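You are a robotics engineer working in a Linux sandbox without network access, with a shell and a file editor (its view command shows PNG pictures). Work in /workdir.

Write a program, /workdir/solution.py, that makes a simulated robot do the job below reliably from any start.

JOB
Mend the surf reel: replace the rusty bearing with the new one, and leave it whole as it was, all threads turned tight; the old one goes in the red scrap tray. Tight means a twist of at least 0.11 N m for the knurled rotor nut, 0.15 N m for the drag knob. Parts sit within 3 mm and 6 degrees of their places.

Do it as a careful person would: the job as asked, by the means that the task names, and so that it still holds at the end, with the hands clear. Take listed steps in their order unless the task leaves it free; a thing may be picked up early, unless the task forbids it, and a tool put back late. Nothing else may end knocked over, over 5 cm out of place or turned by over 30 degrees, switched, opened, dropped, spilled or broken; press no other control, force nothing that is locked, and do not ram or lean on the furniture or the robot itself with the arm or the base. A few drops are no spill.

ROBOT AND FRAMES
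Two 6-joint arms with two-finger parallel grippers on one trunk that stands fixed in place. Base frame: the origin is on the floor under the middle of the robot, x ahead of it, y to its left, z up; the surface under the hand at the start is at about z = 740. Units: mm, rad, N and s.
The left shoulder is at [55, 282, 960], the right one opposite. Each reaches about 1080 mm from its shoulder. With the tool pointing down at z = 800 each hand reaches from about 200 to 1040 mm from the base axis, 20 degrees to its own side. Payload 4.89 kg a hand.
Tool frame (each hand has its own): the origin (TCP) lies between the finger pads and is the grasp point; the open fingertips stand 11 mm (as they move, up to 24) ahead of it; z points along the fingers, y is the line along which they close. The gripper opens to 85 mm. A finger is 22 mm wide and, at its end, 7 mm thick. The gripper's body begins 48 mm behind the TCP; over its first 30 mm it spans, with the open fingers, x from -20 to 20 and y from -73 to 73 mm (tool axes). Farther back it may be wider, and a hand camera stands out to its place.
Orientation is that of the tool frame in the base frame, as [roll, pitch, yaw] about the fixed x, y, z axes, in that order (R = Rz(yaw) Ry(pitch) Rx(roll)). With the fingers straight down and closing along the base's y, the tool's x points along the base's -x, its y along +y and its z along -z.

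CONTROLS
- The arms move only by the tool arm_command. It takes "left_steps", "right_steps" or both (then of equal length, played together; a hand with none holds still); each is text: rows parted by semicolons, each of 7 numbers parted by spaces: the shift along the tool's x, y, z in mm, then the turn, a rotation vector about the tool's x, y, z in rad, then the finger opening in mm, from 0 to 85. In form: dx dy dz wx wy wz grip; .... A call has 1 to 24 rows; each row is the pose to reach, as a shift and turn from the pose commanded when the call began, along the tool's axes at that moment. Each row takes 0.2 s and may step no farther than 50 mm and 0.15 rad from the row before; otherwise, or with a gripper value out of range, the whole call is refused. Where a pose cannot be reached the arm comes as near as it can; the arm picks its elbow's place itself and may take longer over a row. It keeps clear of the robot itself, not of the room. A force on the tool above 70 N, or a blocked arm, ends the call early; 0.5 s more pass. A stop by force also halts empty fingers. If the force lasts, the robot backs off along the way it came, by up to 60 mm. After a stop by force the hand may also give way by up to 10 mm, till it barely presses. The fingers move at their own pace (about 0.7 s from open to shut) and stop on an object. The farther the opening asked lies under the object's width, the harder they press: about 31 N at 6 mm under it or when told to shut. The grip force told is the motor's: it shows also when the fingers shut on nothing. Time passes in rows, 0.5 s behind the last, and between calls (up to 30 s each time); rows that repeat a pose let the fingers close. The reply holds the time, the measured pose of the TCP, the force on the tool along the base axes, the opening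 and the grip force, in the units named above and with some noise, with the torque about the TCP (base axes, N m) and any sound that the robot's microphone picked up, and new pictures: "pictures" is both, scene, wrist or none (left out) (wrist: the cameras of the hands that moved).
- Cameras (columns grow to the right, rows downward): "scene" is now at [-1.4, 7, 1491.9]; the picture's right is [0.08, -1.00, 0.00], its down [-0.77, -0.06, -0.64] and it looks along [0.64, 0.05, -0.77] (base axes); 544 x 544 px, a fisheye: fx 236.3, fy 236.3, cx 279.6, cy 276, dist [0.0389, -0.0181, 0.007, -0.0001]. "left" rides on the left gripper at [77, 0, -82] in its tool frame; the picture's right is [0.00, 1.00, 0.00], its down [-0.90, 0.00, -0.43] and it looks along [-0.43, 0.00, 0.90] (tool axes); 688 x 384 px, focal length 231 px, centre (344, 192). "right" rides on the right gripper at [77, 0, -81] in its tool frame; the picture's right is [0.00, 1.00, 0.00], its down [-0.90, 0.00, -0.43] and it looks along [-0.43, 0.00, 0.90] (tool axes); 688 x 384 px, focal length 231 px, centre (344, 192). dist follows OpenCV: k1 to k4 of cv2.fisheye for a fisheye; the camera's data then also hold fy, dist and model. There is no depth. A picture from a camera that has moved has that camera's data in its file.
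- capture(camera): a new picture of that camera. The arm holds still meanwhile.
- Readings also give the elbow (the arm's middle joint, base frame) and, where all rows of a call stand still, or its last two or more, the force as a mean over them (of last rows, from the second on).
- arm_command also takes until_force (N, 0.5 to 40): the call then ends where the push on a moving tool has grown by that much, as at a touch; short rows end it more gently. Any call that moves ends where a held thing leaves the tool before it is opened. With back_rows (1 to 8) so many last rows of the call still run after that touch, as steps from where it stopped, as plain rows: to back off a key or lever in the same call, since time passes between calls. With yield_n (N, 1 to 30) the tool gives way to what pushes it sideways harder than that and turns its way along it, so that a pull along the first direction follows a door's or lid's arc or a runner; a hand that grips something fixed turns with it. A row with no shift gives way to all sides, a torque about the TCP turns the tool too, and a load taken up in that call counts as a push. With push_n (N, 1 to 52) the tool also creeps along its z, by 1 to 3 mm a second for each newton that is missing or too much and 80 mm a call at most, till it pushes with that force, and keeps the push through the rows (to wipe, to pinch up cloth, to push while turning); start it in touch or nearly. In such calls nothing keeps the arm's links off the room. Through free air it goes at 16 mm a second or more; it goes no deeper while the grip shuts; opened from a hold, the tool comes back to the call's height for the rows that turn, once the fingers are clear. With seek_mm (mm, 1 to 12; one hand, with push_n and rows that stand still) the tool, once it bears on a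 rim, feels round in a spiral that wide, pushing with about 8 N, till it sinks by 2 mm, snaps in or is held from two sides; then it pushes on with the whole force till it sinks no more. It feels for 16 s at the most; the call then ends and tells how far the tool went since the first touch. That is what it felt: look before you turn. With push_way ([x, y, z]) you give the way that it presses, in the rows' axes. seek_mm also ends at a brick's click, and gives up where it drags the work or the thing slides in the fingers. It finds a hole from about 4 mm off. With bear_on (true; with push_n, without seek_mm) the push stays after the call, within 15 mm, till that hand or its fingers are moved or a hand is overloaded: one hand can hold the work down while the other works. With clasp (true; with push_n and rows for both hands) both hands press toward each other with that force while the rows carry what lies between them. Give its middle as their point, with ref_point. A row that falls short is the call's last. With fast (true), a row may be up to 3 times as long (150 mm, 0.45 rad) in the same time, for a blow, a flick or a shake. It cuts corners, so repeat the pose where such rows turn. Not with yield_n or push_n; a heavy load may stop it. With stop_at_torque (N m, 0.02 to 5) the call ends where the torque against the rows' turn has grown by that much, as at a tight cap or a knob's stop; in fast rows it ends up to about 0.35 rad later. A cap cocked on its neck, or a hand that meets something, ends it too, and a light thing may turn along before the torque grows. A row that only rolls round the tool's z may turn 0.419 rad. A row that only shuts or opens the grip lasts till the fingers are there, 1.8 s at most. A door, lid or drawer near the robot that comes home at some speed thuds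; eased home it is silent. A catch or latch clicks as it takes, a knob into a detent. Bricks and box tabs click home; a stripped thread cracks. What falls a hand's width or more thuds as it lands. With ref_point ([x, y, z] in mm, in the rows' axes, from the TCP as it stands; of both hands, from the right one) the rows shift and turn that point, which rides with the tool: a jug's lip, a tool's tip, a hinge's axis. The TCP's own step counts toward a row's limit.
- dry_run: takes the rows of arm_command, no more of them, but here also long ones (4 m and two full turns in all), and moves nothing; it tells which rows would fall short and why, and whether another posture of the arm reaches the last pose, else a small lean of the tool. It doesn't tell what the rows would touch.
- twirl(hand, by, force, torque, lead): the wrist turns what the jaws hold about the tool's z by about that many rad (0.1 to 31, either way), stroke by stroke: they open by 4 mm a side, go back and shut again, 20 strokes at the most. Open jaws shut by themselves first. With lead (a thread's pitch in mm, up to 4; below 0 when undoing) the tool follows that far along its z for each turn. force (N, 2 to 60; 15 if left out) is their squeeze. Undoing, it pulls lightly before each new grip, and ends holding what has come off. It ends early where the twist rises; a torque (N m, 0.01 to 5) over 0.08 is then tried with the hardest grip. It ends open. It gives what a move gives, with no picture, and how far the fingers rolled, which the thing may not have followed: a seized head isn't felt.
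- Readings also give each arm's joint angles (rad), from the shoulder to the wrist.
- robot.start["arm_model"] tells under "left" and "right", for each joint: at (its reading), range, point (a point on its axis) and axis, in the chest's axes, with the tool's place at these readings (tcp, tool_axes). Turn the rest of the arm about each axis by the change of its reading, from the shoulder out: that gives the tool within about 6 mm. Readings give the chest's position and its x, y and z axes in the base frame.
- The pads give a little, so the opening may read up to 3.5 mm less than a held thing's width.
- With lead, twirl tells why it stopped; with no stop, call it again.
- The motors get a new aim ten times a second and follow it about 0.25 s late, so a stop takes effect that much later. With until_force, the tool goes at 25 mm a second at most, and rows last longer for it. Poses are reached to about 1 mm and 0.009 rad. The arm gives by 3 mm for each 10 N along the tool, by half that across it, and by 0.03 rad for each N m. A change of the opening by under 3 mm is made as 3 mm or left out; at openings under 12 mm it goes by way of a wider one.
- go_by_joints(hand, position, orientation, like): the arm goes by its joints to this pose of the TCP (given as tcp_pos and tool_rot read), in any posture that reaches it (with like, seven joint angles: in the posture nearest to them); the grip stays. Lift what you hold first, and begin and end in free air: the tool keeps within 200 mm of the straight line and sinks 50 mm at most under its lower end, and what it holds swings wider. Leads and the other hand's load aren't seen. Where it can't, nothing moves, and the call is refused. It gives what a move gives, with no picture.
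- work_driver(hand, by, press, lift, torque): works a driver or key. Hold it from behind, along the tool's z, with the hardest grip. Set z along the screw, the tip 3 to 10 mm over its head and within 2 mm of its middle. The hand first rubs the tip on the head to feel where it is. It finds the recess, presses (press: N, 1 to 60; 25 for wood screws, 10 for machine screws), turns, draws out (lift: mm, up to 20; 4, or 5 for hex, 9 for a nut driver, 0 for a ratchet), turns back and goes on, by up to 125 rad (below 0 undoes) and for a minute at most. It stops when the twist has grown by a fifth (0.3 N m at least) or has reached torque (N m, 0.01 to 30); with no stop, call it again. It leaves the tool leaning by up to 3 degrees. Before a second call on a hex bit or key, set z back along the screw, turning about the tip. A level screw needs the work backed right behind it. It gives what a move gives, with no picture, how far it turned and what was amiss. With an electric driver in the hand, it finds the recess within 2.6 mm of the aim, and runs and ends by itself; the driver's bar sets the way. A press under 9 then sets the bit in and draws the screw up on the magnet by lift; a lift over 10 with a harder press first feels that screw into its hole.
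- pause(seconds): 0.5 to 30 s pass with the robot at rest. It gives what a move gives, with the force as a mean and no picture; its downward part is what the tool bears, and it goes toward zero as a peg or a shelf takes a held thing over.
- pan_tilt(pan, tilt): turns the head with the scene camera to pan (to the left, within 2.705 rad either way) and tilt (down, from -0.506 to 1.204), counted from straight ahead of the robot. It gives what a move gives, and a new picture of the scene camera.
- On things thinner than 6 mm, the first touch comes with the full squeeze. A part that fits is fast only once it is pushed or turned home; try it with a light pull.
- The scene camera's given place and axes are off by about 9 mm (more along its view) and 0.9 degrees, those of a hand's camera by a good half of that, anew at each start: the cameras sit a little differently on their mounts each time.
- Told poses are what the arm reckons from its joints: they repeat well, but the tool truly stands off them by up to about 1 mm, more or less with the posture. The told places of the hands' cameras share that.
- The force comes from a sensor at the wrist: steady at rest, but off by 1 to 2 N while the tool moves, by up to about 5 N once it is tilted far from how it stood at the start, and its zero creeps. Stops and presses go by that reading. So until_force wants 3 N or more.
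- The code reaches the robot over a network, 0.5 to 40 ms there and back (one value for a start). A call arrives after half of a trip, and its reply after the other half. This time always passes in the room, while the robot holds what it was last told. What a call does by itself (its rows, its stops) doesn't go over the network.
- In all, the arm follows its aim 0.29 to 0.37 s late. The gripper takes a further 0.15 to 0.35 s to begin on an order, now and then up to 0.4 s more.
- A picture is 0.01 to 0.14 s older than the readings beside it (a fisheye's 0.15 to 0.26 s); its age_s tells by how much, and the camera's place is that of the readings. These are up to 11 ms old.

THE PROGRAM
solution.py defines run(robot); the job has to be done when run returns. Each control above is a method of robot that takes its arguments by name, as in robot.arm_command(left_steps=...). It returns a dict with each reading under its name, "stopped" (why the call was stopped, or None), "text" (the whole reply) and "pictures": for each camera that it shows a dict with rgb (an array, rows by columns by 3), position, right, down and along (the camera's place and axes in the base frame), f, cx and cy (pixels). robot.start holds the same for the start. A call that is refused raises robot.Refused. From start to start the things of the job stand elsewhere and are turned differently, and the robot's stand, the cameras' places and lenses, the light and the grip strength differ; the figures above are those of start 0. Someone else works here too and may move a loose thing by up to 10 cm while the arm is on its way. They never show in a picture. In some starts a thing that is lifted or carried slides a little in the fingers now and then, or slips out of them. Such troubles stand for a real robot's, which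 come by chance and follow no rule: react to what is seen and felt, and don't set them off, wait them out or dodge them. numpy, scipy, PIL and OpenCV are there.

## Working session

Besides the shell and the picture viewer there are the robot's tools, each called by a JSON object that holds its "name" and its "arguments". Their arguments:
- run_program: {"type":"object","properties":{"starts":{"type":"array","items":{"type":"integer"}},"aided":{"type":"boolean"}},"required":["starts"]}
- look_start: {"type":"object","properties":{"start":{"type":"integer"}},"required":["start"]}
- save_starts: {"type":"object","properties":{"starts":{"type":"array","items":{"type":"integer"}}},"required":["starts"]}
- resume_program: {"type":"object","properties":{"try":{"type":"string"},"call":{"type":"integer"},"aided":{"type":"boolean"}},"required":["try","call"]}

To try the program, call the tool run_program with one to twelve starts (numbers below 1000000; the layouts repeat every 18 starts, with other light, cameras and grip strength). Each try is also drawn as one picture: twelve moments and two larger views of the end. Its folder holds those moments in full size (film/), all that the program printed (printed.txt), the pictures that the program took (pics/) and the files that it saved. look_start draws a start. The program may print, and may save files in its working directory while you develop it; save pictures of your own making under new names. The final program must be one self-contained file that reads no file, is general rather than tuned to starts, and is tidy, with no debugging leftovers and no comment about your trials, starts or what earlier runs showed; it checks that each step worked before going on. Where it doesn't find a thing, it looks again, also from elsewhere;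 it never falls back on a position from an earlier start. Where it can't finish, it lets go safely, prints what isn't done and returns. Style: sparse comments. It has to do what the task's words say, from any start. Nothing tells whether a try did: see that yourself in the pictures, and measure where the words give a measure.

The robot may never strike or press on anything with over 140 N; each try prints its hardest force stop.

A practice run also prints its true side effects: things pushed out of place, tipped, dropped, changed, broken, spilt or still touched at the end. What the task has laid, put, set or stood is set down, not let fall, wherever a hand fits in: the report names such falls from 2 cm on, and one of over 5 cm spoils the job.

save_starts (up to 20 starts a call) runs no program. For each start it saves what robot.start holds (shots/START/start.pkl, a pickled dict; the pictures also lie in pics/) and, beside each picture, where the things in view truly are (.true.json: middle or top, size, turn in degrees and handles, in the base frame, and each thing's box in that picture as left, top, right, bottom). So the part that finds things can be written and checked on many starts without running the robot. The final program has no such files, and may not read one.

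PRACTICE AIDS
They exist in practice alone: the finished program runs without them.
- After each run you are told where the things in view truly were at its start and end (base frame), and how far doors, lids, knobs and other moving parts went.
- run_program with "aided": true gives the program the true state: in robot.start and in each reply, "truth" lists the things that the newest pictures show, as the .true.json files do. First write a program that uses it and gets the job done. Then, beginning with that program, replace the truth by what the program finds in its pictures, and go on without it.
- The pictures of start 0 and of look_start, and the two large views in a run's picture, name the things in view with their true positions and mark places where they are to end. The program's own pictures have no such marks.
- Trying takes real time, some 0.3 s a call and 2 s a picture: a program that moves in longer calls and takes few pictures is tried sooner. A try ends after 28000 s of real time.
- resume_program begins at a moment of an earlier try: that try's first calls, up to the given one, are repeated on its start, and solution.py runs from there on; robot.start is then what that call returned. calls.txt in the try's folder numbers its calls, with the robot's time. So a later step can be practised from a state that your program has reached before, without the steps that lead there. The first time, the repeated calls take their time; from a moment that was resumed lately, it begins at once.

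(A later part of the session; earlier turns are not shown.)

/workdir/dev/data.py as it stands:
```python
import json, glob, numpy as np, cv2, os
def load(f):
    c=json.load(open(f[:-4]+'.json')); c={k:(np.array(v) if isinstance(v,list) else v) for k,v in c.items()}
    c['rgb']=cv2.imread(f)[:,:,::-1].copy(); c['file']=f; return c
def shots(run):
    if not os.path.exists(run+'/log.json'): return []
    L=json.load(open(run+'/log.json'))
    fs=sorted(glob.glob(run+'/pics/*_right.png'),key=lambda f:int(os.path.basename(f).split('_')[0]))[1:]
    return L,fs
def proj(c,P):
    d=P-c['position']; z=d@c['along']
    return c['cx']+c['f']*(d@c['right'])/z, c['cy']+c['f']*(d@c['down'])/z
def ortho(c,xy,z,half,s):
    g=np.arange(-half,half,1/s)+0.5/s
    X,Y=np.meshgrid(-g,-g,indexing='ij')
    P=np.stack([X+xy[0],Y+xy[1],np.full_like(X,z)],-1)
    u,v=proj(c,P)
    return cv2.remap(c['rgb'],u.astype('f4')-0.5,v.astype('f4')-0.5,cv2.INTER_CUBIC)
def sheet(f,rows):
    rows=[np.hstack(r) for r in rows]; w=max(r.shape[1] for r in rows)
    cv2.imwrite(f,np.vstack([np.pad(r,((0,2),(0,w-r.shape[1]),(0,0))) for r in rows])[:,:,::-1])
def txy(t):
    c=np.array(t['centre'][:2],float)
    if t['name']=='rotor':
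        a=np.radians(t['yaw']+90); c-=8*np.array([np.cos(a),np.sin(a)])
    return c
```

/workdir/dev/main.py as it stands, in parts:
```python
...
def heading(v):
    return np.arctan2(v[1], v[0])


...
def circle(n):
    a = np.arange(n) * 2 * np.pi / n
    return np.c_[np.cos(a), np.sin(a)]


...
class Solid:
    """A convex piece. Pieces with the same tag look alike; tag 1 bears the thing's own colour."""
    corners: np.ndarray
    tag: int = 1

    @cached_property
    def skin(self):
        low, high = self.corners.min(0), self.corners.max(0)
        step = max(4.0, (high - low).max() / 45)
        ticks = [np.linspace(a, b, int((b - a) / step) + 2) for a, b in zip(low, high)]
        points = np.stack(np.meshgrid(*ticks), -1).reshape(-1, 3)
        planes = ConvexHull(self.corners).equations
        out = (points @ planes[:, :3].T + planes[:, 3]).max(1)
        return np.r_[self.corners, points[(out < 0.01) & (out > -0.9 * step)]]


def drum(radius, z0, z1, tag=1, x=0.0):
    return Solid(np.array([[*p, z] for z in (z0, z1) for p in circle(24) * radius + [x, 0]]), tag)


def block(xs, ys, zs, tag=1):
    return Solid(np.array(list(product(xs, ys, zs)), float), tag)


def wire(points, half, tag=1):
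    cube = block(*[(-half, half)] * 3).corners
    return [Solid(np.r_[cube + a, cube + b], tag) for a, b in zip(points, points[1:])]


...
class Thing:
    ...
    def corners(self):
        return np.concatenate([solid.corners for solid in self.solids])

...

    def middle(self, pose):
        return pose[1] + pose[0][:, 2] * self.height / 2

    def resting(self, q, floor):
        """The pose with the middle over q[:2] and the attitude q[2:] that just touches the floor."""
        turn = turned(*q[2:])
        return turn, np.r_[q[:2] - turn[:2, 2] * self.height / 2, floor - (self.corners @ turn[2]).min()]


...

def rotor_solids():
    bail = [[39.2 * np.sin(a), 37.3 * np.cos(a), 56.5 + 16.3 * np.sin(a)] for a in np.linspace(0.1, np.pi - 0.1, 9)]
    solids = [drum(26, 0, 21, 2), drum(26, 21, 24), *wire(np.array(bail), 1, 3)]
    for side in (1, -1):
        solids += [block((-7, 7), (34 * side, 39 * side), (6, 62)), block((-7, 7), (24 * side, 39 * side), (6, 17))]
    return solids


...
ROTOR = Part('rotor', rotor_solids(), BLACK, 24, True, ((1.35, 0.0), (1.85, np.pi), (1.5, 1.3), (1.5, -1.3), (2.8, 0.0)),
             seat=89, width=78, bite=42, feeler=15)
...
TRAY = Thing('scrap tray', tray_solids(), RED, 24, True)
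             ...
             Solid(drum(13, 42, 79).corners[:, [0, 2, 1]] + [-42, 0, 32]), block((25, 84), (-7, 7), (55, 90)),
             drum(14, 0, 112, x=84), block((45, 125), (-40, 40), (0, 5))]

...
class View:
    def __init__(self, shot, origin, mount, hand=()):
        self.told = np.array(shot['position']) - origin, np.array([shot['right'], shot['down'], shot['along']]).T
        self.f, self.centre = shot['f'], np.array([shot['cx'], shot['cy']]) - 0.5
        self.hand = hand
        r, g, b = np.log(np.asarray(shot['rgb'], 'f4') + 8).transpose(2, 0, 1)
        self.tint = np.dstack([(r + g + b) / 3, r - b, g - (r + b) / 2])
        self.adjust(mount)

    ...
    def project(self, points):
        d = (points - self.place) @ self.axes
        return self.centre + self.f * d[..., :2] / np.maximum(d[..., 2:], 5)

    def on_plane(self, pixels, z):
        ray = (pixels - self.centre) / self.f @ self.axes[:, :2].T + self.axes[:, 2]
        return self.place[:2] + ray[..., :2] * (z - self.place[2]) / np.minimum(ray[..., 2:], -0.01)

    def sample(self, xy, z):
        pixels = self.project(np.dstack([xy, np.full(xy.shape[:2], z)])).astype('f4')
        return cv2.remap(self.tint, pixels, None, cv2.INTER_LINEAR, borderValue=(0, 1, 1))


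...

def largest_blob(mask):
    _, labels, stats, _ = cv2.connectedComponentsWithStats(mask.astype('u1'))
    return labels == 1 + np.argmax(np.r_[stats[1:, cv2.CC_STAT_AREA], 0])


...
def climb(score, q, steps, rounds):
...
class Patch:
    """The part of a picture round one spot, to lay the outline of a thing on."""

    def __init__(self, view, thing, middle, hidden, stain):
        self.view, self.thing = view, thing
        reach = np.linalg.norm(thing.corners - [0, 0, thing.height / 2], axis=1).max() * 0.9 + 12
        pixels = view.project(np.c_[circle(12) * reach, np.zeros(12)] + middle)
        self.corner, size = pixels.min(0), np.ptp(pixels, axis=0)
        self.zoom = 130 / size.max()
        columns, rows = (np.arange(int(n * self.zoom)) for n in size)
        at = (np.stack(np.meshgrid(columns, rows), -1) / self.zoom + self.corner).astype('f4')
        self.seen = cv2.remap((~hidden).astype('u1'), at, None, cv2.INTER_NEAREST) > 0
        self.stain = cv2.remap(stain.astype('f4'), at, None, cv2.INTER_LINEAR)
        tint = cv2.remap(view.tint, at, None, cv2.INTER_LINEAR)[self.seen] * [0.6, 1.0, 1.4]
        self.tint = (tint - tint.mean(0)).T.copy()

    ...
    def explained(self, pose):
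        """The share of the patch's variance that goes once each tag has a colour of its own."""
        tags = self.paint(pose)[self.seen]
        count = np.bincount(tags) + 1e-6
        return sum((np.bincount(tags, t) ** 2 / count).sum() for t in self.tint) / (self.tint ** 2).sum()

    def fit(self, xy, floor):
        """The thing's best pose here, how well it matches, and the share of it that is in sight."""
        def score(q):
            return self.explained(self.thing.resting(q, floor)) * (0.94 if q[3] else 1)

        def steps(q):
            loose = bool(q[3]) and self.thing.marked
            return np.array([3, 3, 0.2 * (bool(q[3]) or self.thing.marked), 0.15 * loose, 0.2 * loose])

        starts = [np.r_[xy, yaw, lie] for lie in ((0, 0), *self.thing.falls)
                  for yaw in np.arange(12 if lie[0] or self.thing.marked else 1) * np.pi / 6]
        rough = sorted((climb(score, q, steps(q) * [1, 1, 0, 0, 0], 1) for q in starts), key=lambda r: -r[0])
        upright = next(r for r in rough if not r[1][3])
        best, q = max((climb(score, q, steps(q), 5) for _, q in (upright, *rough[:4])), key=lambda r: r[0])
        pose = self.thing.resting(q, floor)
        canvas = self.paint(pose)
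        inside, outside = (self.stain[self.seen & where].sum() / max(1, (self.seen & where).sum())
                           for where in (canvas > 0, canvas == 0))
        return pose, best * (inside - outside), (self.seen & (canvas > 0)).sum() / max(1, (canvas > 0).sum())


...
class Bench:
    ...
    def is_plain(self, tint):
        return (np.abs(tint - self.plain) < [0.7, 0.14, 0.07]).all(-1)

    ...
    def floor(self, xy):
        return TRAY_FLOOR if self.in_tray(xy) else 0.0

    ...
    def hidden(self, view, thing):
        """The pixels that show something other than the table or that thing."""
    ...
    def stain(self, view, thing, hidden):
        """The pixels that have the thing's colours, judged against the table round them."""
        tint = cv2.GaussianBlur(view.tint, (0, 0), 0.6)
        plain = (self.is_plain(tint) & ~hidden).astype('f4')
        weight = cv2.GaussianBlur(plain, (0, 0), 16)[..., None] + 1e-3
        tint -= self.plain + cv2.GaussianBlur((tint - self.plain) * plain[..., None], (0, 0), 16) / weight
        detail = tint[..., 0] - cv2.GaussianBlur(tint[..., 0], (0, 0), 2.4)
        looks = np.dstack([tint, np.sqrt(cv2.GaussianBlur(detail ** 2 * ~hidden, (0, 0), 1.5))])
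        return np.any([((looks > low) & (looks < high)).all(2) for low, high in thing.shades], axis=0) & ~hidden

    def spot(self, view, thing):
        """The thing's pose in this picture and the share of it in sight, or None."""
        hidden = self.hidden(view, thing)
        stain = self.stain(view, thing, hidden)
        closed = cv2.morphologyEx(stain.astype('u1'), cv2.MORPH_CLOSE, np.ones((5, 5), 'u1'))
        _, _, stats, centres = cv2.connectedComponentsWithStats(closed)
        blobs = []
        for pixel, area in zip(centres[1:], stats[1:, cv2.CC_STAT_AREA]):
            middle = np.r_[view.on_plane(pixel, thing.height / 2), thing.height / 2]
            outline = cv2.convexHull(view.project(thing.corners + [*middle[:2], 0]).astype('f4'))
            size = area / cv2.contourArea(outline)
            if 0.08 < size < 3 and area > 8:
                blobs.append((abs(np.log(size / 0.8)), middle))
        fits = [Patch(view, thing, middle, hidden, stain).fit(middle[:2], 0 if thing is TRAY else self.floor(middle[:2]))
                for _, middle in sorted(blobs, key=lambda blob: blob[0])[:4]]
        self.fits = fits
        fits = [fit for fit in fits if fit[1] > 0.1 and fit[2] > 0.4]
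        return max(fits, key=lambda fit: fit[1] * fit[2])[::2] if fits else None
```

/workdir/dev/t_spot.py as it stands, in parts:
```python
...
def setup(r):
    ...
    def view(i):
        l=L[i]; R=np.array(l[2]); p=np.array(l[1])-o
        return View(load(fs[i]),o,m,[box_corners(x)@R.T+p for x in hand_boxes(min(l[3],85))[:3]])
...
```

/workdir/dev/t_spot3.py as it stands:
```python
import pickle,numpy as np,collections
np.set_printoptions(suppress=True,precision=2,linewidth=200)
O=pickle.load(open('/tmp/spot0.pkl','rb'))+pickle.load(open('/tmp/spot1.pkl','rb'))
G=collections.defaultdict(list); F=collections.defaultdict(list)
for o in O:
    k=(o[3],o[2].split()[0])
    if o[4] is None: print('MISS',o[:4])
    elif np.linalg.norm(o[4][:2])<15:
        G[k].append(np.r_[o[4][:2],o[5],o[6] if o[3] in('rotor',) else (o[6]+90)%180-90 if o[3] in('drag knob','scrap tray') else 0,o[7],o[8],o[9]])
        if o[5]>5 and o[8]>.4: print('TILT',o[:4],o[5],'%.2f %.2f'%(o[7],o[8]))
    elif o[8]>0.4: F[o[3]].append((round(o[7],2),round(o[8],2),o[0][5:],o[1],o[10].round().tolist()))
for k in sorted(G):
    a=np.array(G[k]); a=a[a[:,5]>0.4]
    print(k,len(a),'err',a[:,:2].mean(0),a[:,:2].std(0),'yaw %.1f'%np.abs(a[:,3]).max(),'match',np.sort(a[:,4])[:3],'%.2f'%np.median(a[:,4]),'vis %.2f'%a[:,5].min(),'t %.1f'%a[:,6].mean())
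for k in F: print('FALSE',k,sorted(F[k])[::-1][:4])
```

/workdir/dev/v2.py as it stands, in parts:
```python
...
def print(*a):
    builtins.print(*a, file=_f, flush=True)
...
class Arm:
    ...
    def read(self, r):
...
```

View /tmp/m1.png

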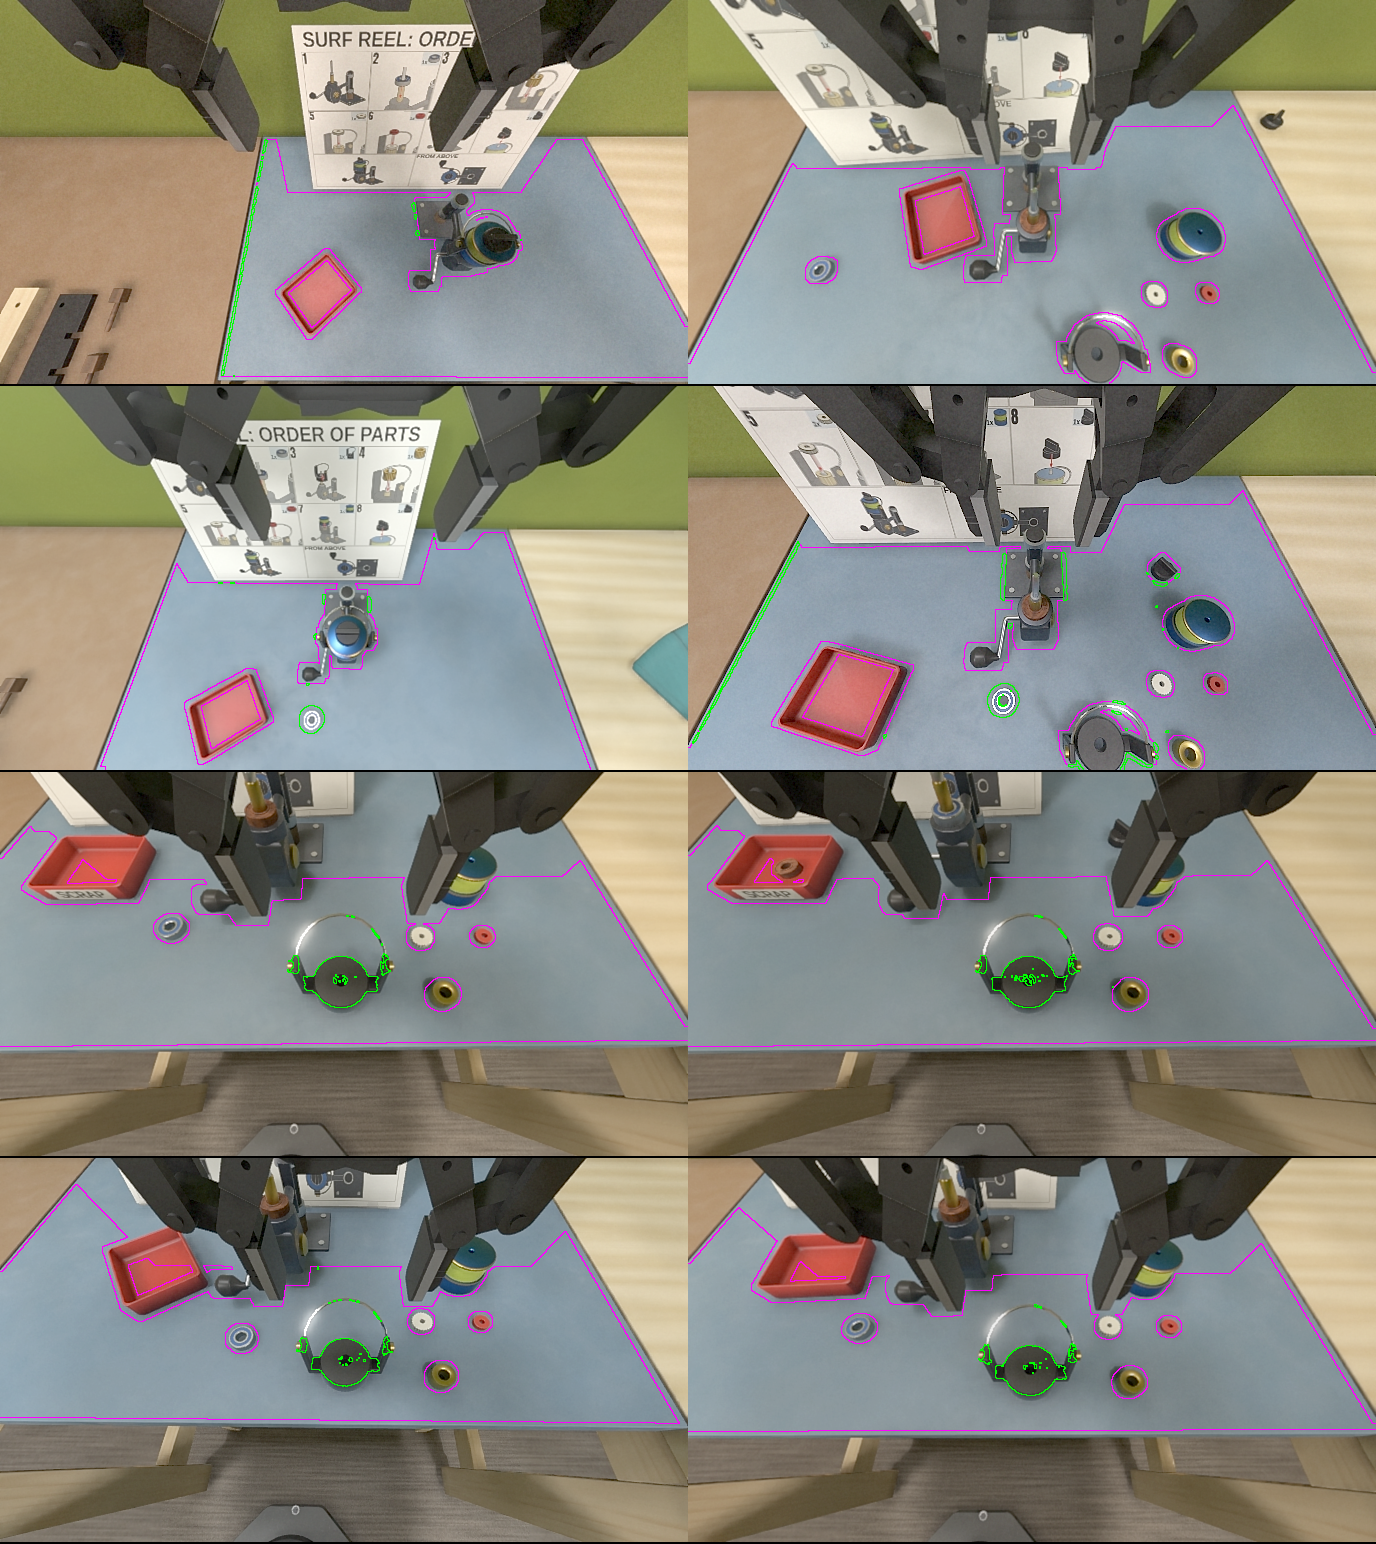

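```bash
cd /workdir && python - <<'E'
s=open('dev/main.py').read()
s=s.replace('''        reach = np.linalg.norm(thing.corners - [0, 0, thing.height / 2], axis=1).max() * 0.9 + 12
        pixels = view.project(np.c_[circle(12) * reach, np.zeros(12)] + middle)
''','''        pixels = view.project(drum(thing.radius + 14, 0, thing.top).corners + [*xy, 0])
''').replace("def __init__(self, view, thing, middle, hidden, stain):","def __init__(self, view, thing, xy, hidden, stain):")
s=s.replace('''    def middle(self, pose):''','''    @cached_property
    def top(self):
        return self.corners[:, 2].max()

    def middle(self, pose):''')
s=s.replace('''        detail = tint[..., 0] - cv2.GaussianBlur(tint[..., 0], (0, 0), 2.4)
        looks = np.dstack([tint, np.sqrt(cv2.GaussianBlur(detail ** 2 * ~hidden, (0, 0), 1.5))])
''','''        detail = tint[..., :1] - smooth(tint[..., :1], ~hidden, 2.4)
        looks = np.dstack([tint, np.sqrt(smooth(detail ** 2, ~hidden, 1.5))])
''')
s=s.replace('''        plain = (self.is_plain(tint) & ~hidden).astype('f4')
        weight = cv2.GaussianBlur(plain, (0, 0), 16)[..., None] + 1e-3
        tint -= self.plain + cv2.GaussianBlur((tint - self.plain) * plain[..., None], (0, 0), 16) / weight
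''','''        tint -= self.plain + smooth(tint - self.plain, self.is_plain(tint) & ~hidden, 16)
''')
s=s.replace('''def largest_blob(mask):''','''def smooth(image, mask, sigma):
    """A blur that draws on the masked pixels alone."""
    weight = mask[..., None].astype('f4')
    blurred = cv2.GaussianBlur(np.dstack([image * weight, weight]), (0, 0), sigma)
    return blurred[..., :-1] / (blurred[..., -1:] + 1e-3)


def largest_blob(mask):''')
s=s.replace('''            middle = np.r_[view.on_plane(pixel, thing.height / 2), thing.height / 2]
            outline = cv2.convexHull(view.project(thing.corners + [*middle[:2], 0]).astype('f4'))
''','''            xy = view.on_plane(pixel, thing.height / 2)
            outline = cv2.convexHull(view.project(thing.corners + [*xy, 0]).astype('f4'))
''').replace("blobs.append((abs(np.log(size / 0.8)), middle))","blobs.append((abs(np.log(size / 0.8)), xy))")
s=s.replace('''        fits = [Patch(view, thing, middle, hidden, stain).fit(middle[:2], 0 if thing is TRAY else self.floor(middle[:2]))
                for _, middle in sorted(blobs, key=lambda blob: blob[0])[:4]]''','''        fits = [Patch(view, thing, xy, hidden, stain).fit(xy, 0 if thing is TRAY else self.floor(xy))
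                for _, xy in sorted(blobs, key=lambda blob: blob[0])[:4]]''')
s=s.replace("block((45, 125), (-40, 40), (0, 5))","block((43, 127), (-42, 42), (0, 5))")
open('dev/main.py','w').write(s)
E
(python dev/t_spot2.py 0 >/dev/null 2>&1 & python dev/t_spot2.py 1 > /dev/null 2>&1; wait); python dev/t_spot3.py | cut -c1-330
```

```text
MISS ('runs/016_start15', 2, 'over', 'new bearing')
MISS ('runs/020_start20', 21, 'bare', 'drag knob')
('click ratchet', 'bare') 16 err [-0.28 -0.08] [0.43 0.37] yaw 0.0 match [0.64 0.67 0.68] 0.72 vis 1.00 t 0.2
('click ratchet', 'near') 15 err [-0.26 -0.42] [0.26 0.24] yaw 0.0 match [0.59 0.61 0.63] 0.67 vis 1.00 t 0.2
('drag knob', 'bare') 15 err [-0.32  0.37] [0.54 0.31] yaw 5.5 match [0.55 0.55 0.56] 0.58 vis 1.00 t 0.3
('drag knob', 'near') 14 err [ 0.86 -0.38] [0.42 0.27] yaw 6.3 match [0.48 0.56 0.61] 0.68 vis 1.00 t 0.4
('new bearing', 'bare') 16 err [0.08 0.05] [0.44 0.43] yaw 0.0 match [0.44 0.48 0.53] 0.56 vis 1.00 t 0.7
('new bearing', 'near') 14 err [ 0.18 -0.29] [0.38 0.41] yaw 0.0 match [0.26 0.36 0.38] 0.46 vis 1.00 t 0.4
('new bearing', 'over') 50 err [-0.19  0.19] [0.51 0.45] yaw 0.0 match [0.3  0.34 0.36] 0.50 vis 0.80 t 0.5
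('rotor', 'bare') 16 err [0.43 0.13] [0.49 0.3 ] yaw 180.0 match [0.22 0.25 0.27] 0.36 vis 0.74 t 0.8
('rotor', 'near') 17 err [-0.29 -0.32] [0.64 0.34] yaw 180.0 match [0.39 0.4  0.4 ] 0.45 vis 1.00 t 1.0
('rotor nut', 'bare') 16 err [-0.26 -0.5 ] [0.33 0.45] yaw 0.0 match [0.51 0.52 0.52] 0.55 vis 0.95 t 0.2
('rotor nut', 'near') 15 err [ 0.38 -0.16] [0.39 0.25] yaw 0.0 match [0.59 0.59 0.59] 0.61 vis 1.00 t 0.2
('rusty bearing', 'end') 3 err [1.67 2.16] [1.37 2.23] yaw 0.0 match [0.19 0.2  0.28] 0.20 vis 1.00 t 0.2
('rusty bearing', 'tray') 12 err [0.49 0.24] [0.61 0.42] yaw 0.0 match [0.26 0.33 0.39] 0.44 vis 1.00 t 0.2
('scrap tray', 'bare') 16 err [1.15 0.88] [0.95 0.55] yaw 1.5 match [0.7 0.7 0.7] 0.77 vis 0.89 t 0.2
('scrap tray', 'end') 3 err [1.49 1.29] [0.85 0.49] yaw 0.4 match [0.71 0.74 0.78] 0.74 vis 0.89 t 0.2
('scrap tray', 'over') 49 err [0.66 0.47] [0.8  1.17] yaw 1.8 match [0.66 0.68 0.7 ] 0.79 vis 0.59 t 0.2
('scrap tray', 'tray') 12 err [ 2.25 -0.09] [0.47 0.65] yaw 0.7 match [0.75 0.78 0.8 ] 0.83 vis 0.91 t 0.2
('spacer', 'bare') 16 err [-0.15 -0.29] [0.4 0.4] yaw 0.0 match [0.78 0.79 0.79] 0.80 vis 1.00 t 0.2
('spacer', 'near') 14 err [ 0.55 -0.29] [0.34 0.23] yaw 0.0 match [0.82 0.83 0.83] 0.84 vis 1.00 t 0.2
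('spool', 'bare') 16 err [ 0.61 -0.44] [0.47 0.44] yaw 0.0 match [0.5 0.5 0.5] 0.51 vis 1.00 t 0.3
('spool', 'near') 14 err [ 0.67 -0.43] [0.4  0.41] yaw 0.0 match [0.44 0.5  0.5 ] 0.51 vis 1.00 t 0.3
FALSE new bearing [(np.float64(0.22), np.float64(0.59), '016_start2', 32, [-95.0, -100.0, 0.0]), (np.float64(0.19), np.float64(0.59), '020_start20', 21, [-96.0, -101.0, 0.0]), (np.float64(0.19), np.float64(0.59), '016_start17', 32, [-97.0, -101.0, 0.0]), (np.float64(0.18), np.float64(0.57), '016_start0', 32, [-97.0, -102.0, 0.0]
FALSE scrap tray [(np.float64(0.79), np.float64(1.0), '016_start8', 1, [20.0, 204.0, 0.0]), (np.float64(0.79), np.float64(1.0), '016_start8', 0, [20.0, 204.0, 0.0])]
```

```bash
cd /workdir && cat > dev/t_rot.py <<'E'
from t_spot import *
runs=[r for r in sorted(D) if r[5:8]=='016' or r in('runs/019_start3','runs/020_start16','runs/020_start20','runs/020_start7')]
row=[]
for r in runs:
    L,fs,b,view,truth=setup(r)
    for i,l in enumerate(L):
        if l[0] not in('near rotor','bare'): continue
        truth(i); T=b.poses[ROTOR]; v=view(i); h=b.hidden(v,ROTOR); st=b.stain(v,ROTOR,h)
        P=Patch(v,ROTOR,T[1][:2],h,st)
        light=v.tint[...,0]; det=np.abs(cv2.GaussianBlur(light,(0,0),.6)-cv2.medianBlur(light,5)); det=cv2.dilate(det,np.ones((3,3)))
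        out=[]
        for yaw in (0,np.pi):
            sc=lambda q:P.explained(ROTOR.resting(q,0))
            best,q=climb(sc,np.r_[T[1][:2],heading(T[0][:,0])+yaw,0,0],np.array([3,3,.2,0,0]),5)
            R,p=ROTOR.resting(q,0); a=np.linspace(.3,np.pi-.3,30)
            px=v.project(np.c_[39.2*np.sin(a),37.3*np.cos(a),56.5+16.3*np.sin(a)]@R.T+p)
            d=cv2.remap(det,px[None].astype('f4'),None,cv2.INTER_LINEAR)[0]
            out+=[best,np.median(d),np.percentile(d,25)]
        print(r[5:],i,l[0][:4],np.round(out,3).tolist())
E
python dev/t_rot.py
```

```text
016_start0 31 near [0.729, 0.183, 0.137, 0.726, 0.046, 0.02]
016_start0 32 bare [0.62, 0.223, 0.161, 0.616, 0.0, 0.0]
016_start0 40 near [0.739, 0.225, 0.157, 0.74, 0.038, 0.014]
016_start1 31 near [0.72, 0.202, 0.144, 0.713, 0.083, 0.036]
016_start1 32 bare [0.626, 0.223, 0.165, 0.61, 0.0, 0.0]
016_start10 31 near [0.734, 0.302, 0.253, 0.729, 0.113, 0.067]
016_start10 32 bare [0.625, 0.35, 0.261, 0.613, 0.0, 0.0]
016_start12 31 near [0.713, 0.297, 0.156, 0.711, 0.047, 0.032]
016_start12 32 bare [0.572, 0.292, 0.216, 0.584, 0.0, 0.0]
016_start13 31 near [0.748, 0.213, 0.151, 0.745, 0.056, 0.026]
016_start13 32 bare [0.635, 0.179, 0.117, 0.621, 0.0, 0.0]
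016_start15 31 near [0.701, 0.325, 0.197, 0.702, 0.046, 0.028]
016_start15 32 bare [0.592, 0.263, 0.129, 0.603, 0.0, 0.0]
016_start17 31 near [0.728, 0.228, 0.152, 0.727, 0.03, 0.015]
016_start17 32 bare [0.538, 0.24, 0.148, 0.542, 0.0, 0.0]
016_start2 31 near [0.741, 0.184, 0.143, 0.741, 0.044, 0.024]
016_start2 32 bare [0.501, 0.206, 0.135, 0.497, 0.0, 0.0]
016_start2 40 near [0.736, 0.201, 0.156, 0.742, 0.026, 0.017]
016_start2 41 near [0.723, 0.195, 0.151, 0.734, 0.026, 0.014]
016_start5 31 near [0.732, 0.333, 0.212, 0.726, 0.115, 0.07]
016_start5 32 bare [0.598, 0.327, 0.237, 0.59, 0.0, 0.0]
016_start7 31 near [0.73, 0.222, 0.173, 0.732, 0.071, 0.031]
016_start7 32 bare [0.635, 0.217, 0.134, 0.631, 0.0, 0.0]
016_start8 31 near [0.707, 0.298, 0.216, 0.703, 0.044, 0.026]
016_start8 32 bare [0.681, 0.398, 0.193, 0.67, 0.0, 0.0]
019_start3 20 bare [0.486, 0.215, 0.134, 0.496, 0.0, 0.0]
020_start16 20 bare [0.559, 0.352, 0.223, 0.563, 0.0, 0.0]
020_start16 30 near [0.696, 0.466, 0.305, 0.688, 0.046, 0.029]
020_start20 21 bare [0.622, 0.21, 0.152, 0.616, 0.0, 0.0]
020_start20 31 near [0.757, 0.316, 0.196, 0.762, 0.042, 0.022]
020_start7 20 bare [0.634, 0.225, 0.114, 0.631, 0.0, 0.0]
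020_start7 30 near [0.742, 0.238, 0.143, 0.747, 0.065, 0.043]
```

```bash
cd /workdir && python - <<'E'
s=open('dev/main.py').read()
s=s.replace('''def rotor_solids():
    bail = [[39.2 * np.sin(a), 37.3 * np.cos(a), 56.5 + 16.3 * np.sin(a)] for a in np.linspace(0.1, np.pi - 0.1, 9)]
    solids = [drum(26, 0, 21, 2), drum(26, 21, 24), *wire(np.array(bail), 1, 3)]
''','''BAIL = np.array([[39.2 * np.sin(a), 37.3 * np.cos(a), 56.5 + 16.3 * np.sin(a)] for a in np.linspace(0.1, 3.04, 25)])


def rotor_solids():
    solids = [drum(26, 0, 21, 2), drum(26, 21, 24), *wire(BAIL[::3], 1, 3)]
''')
s=s.replace('''    def sample(self, xy, z):''','''    @cached_property
    def thin_lines(self):
        light = self.tint[..., 0].copy()
        return cv2.dilate(np.abs(cv2.GaussianBlur(light, (0, 0), 0.6) - cv2.medianBlur(light, 5)), np.ones((3, 3)))

    def shows_wire(self, points):
        along = cv2.remap(self.thin_lines, self.project(points)[None].astype('f4'), None, cv2.INTER_LINEAR)
        return min(1.0, np.percentile(along, 30) / 0.15)

    def sample(self, xy, z):''')
s=s.replace('''            return self.explained(self.thing.resting(q, floor)) * (0.94 if q[3] else 1)
''','''            turn, place = pose = self.thing.resting(q, floor)
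            bail = 0.1 * self.view.shows_wire(BAIL @ turn.T + place) if self.thing is ROTOR else 0
            return (self.explained(pose) + bail) * (0.94 if q[3] else 1)
''')
s=s.replace('''        upright = next(r for r in rough if not r[1][3])
        best, q = max((climb(score, q, steps(q), 5) for _, q in (upright, *rough[:4])), key=lambda r: r[0])
''','''        upright = next(q for _, q in rough if not q[3])
        starts = upright, upright + [0, 0, np.pi, 0, 0], *(q for _, q in rough[:4])
        best, q = max((climb(score, q, steps(q), 5) for q in starts), key=lambda r: r[0])
''')
open('dev/main.py','w').write(s)
E
(python dev/t_spot2.py 0 >/dev/null 2>&1 & python dev/t_spot2.py 1 > /dev/null 2>&1; wait); python dev/t_spot3.py | cut -c1-330 | grep -E "rotor'|MISS|TILT|FALSE"
```

```text
MISS ('runs/016_start15', 2, 'over', 'new bearing')
MISS ('runs/020_start20', 21, 'bare', 'drag knob')
('rotor', 'bare') 16 err [0.51 0.17] [0.48 0.26] yaw 2.1 match [0.26 0.29 0.29] 0.41 vis 0.93 t 0.8
('rotor', 'near') 17 err [ 0.04 -0.5 ] [0.4  0.38] yaw 1.5 match [0.44 0.44 0.45] 0.49 vis 0.96 t 0.9
FALSE new bearing [(np.float64(0.21), np.float64(0.58), '016_start2', 32, [-95.0, -101.0, 0.0]), (np.float64(0.19), np.float64(0.6), '016_start17', 32, [-97.0, -101.0, 0.0]), (np.float64(0.18), np.float64(0.6), '016_start12', 32, [-96.0, -100.0, 0.0]), (np.float64(0.18), np.float64(0.59), '020_start20', 21, [-96.0, -101.0, 0.0])
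FALSE scrap tray [(np.float64(0.79), np.float64(1.0), '016_start8', 1, [20.0, 204.0, 0.0]), (np.float64(0.79), np.float64(1.0), '016_start8', 0, [20.0, 204.0, 0.0])]
```

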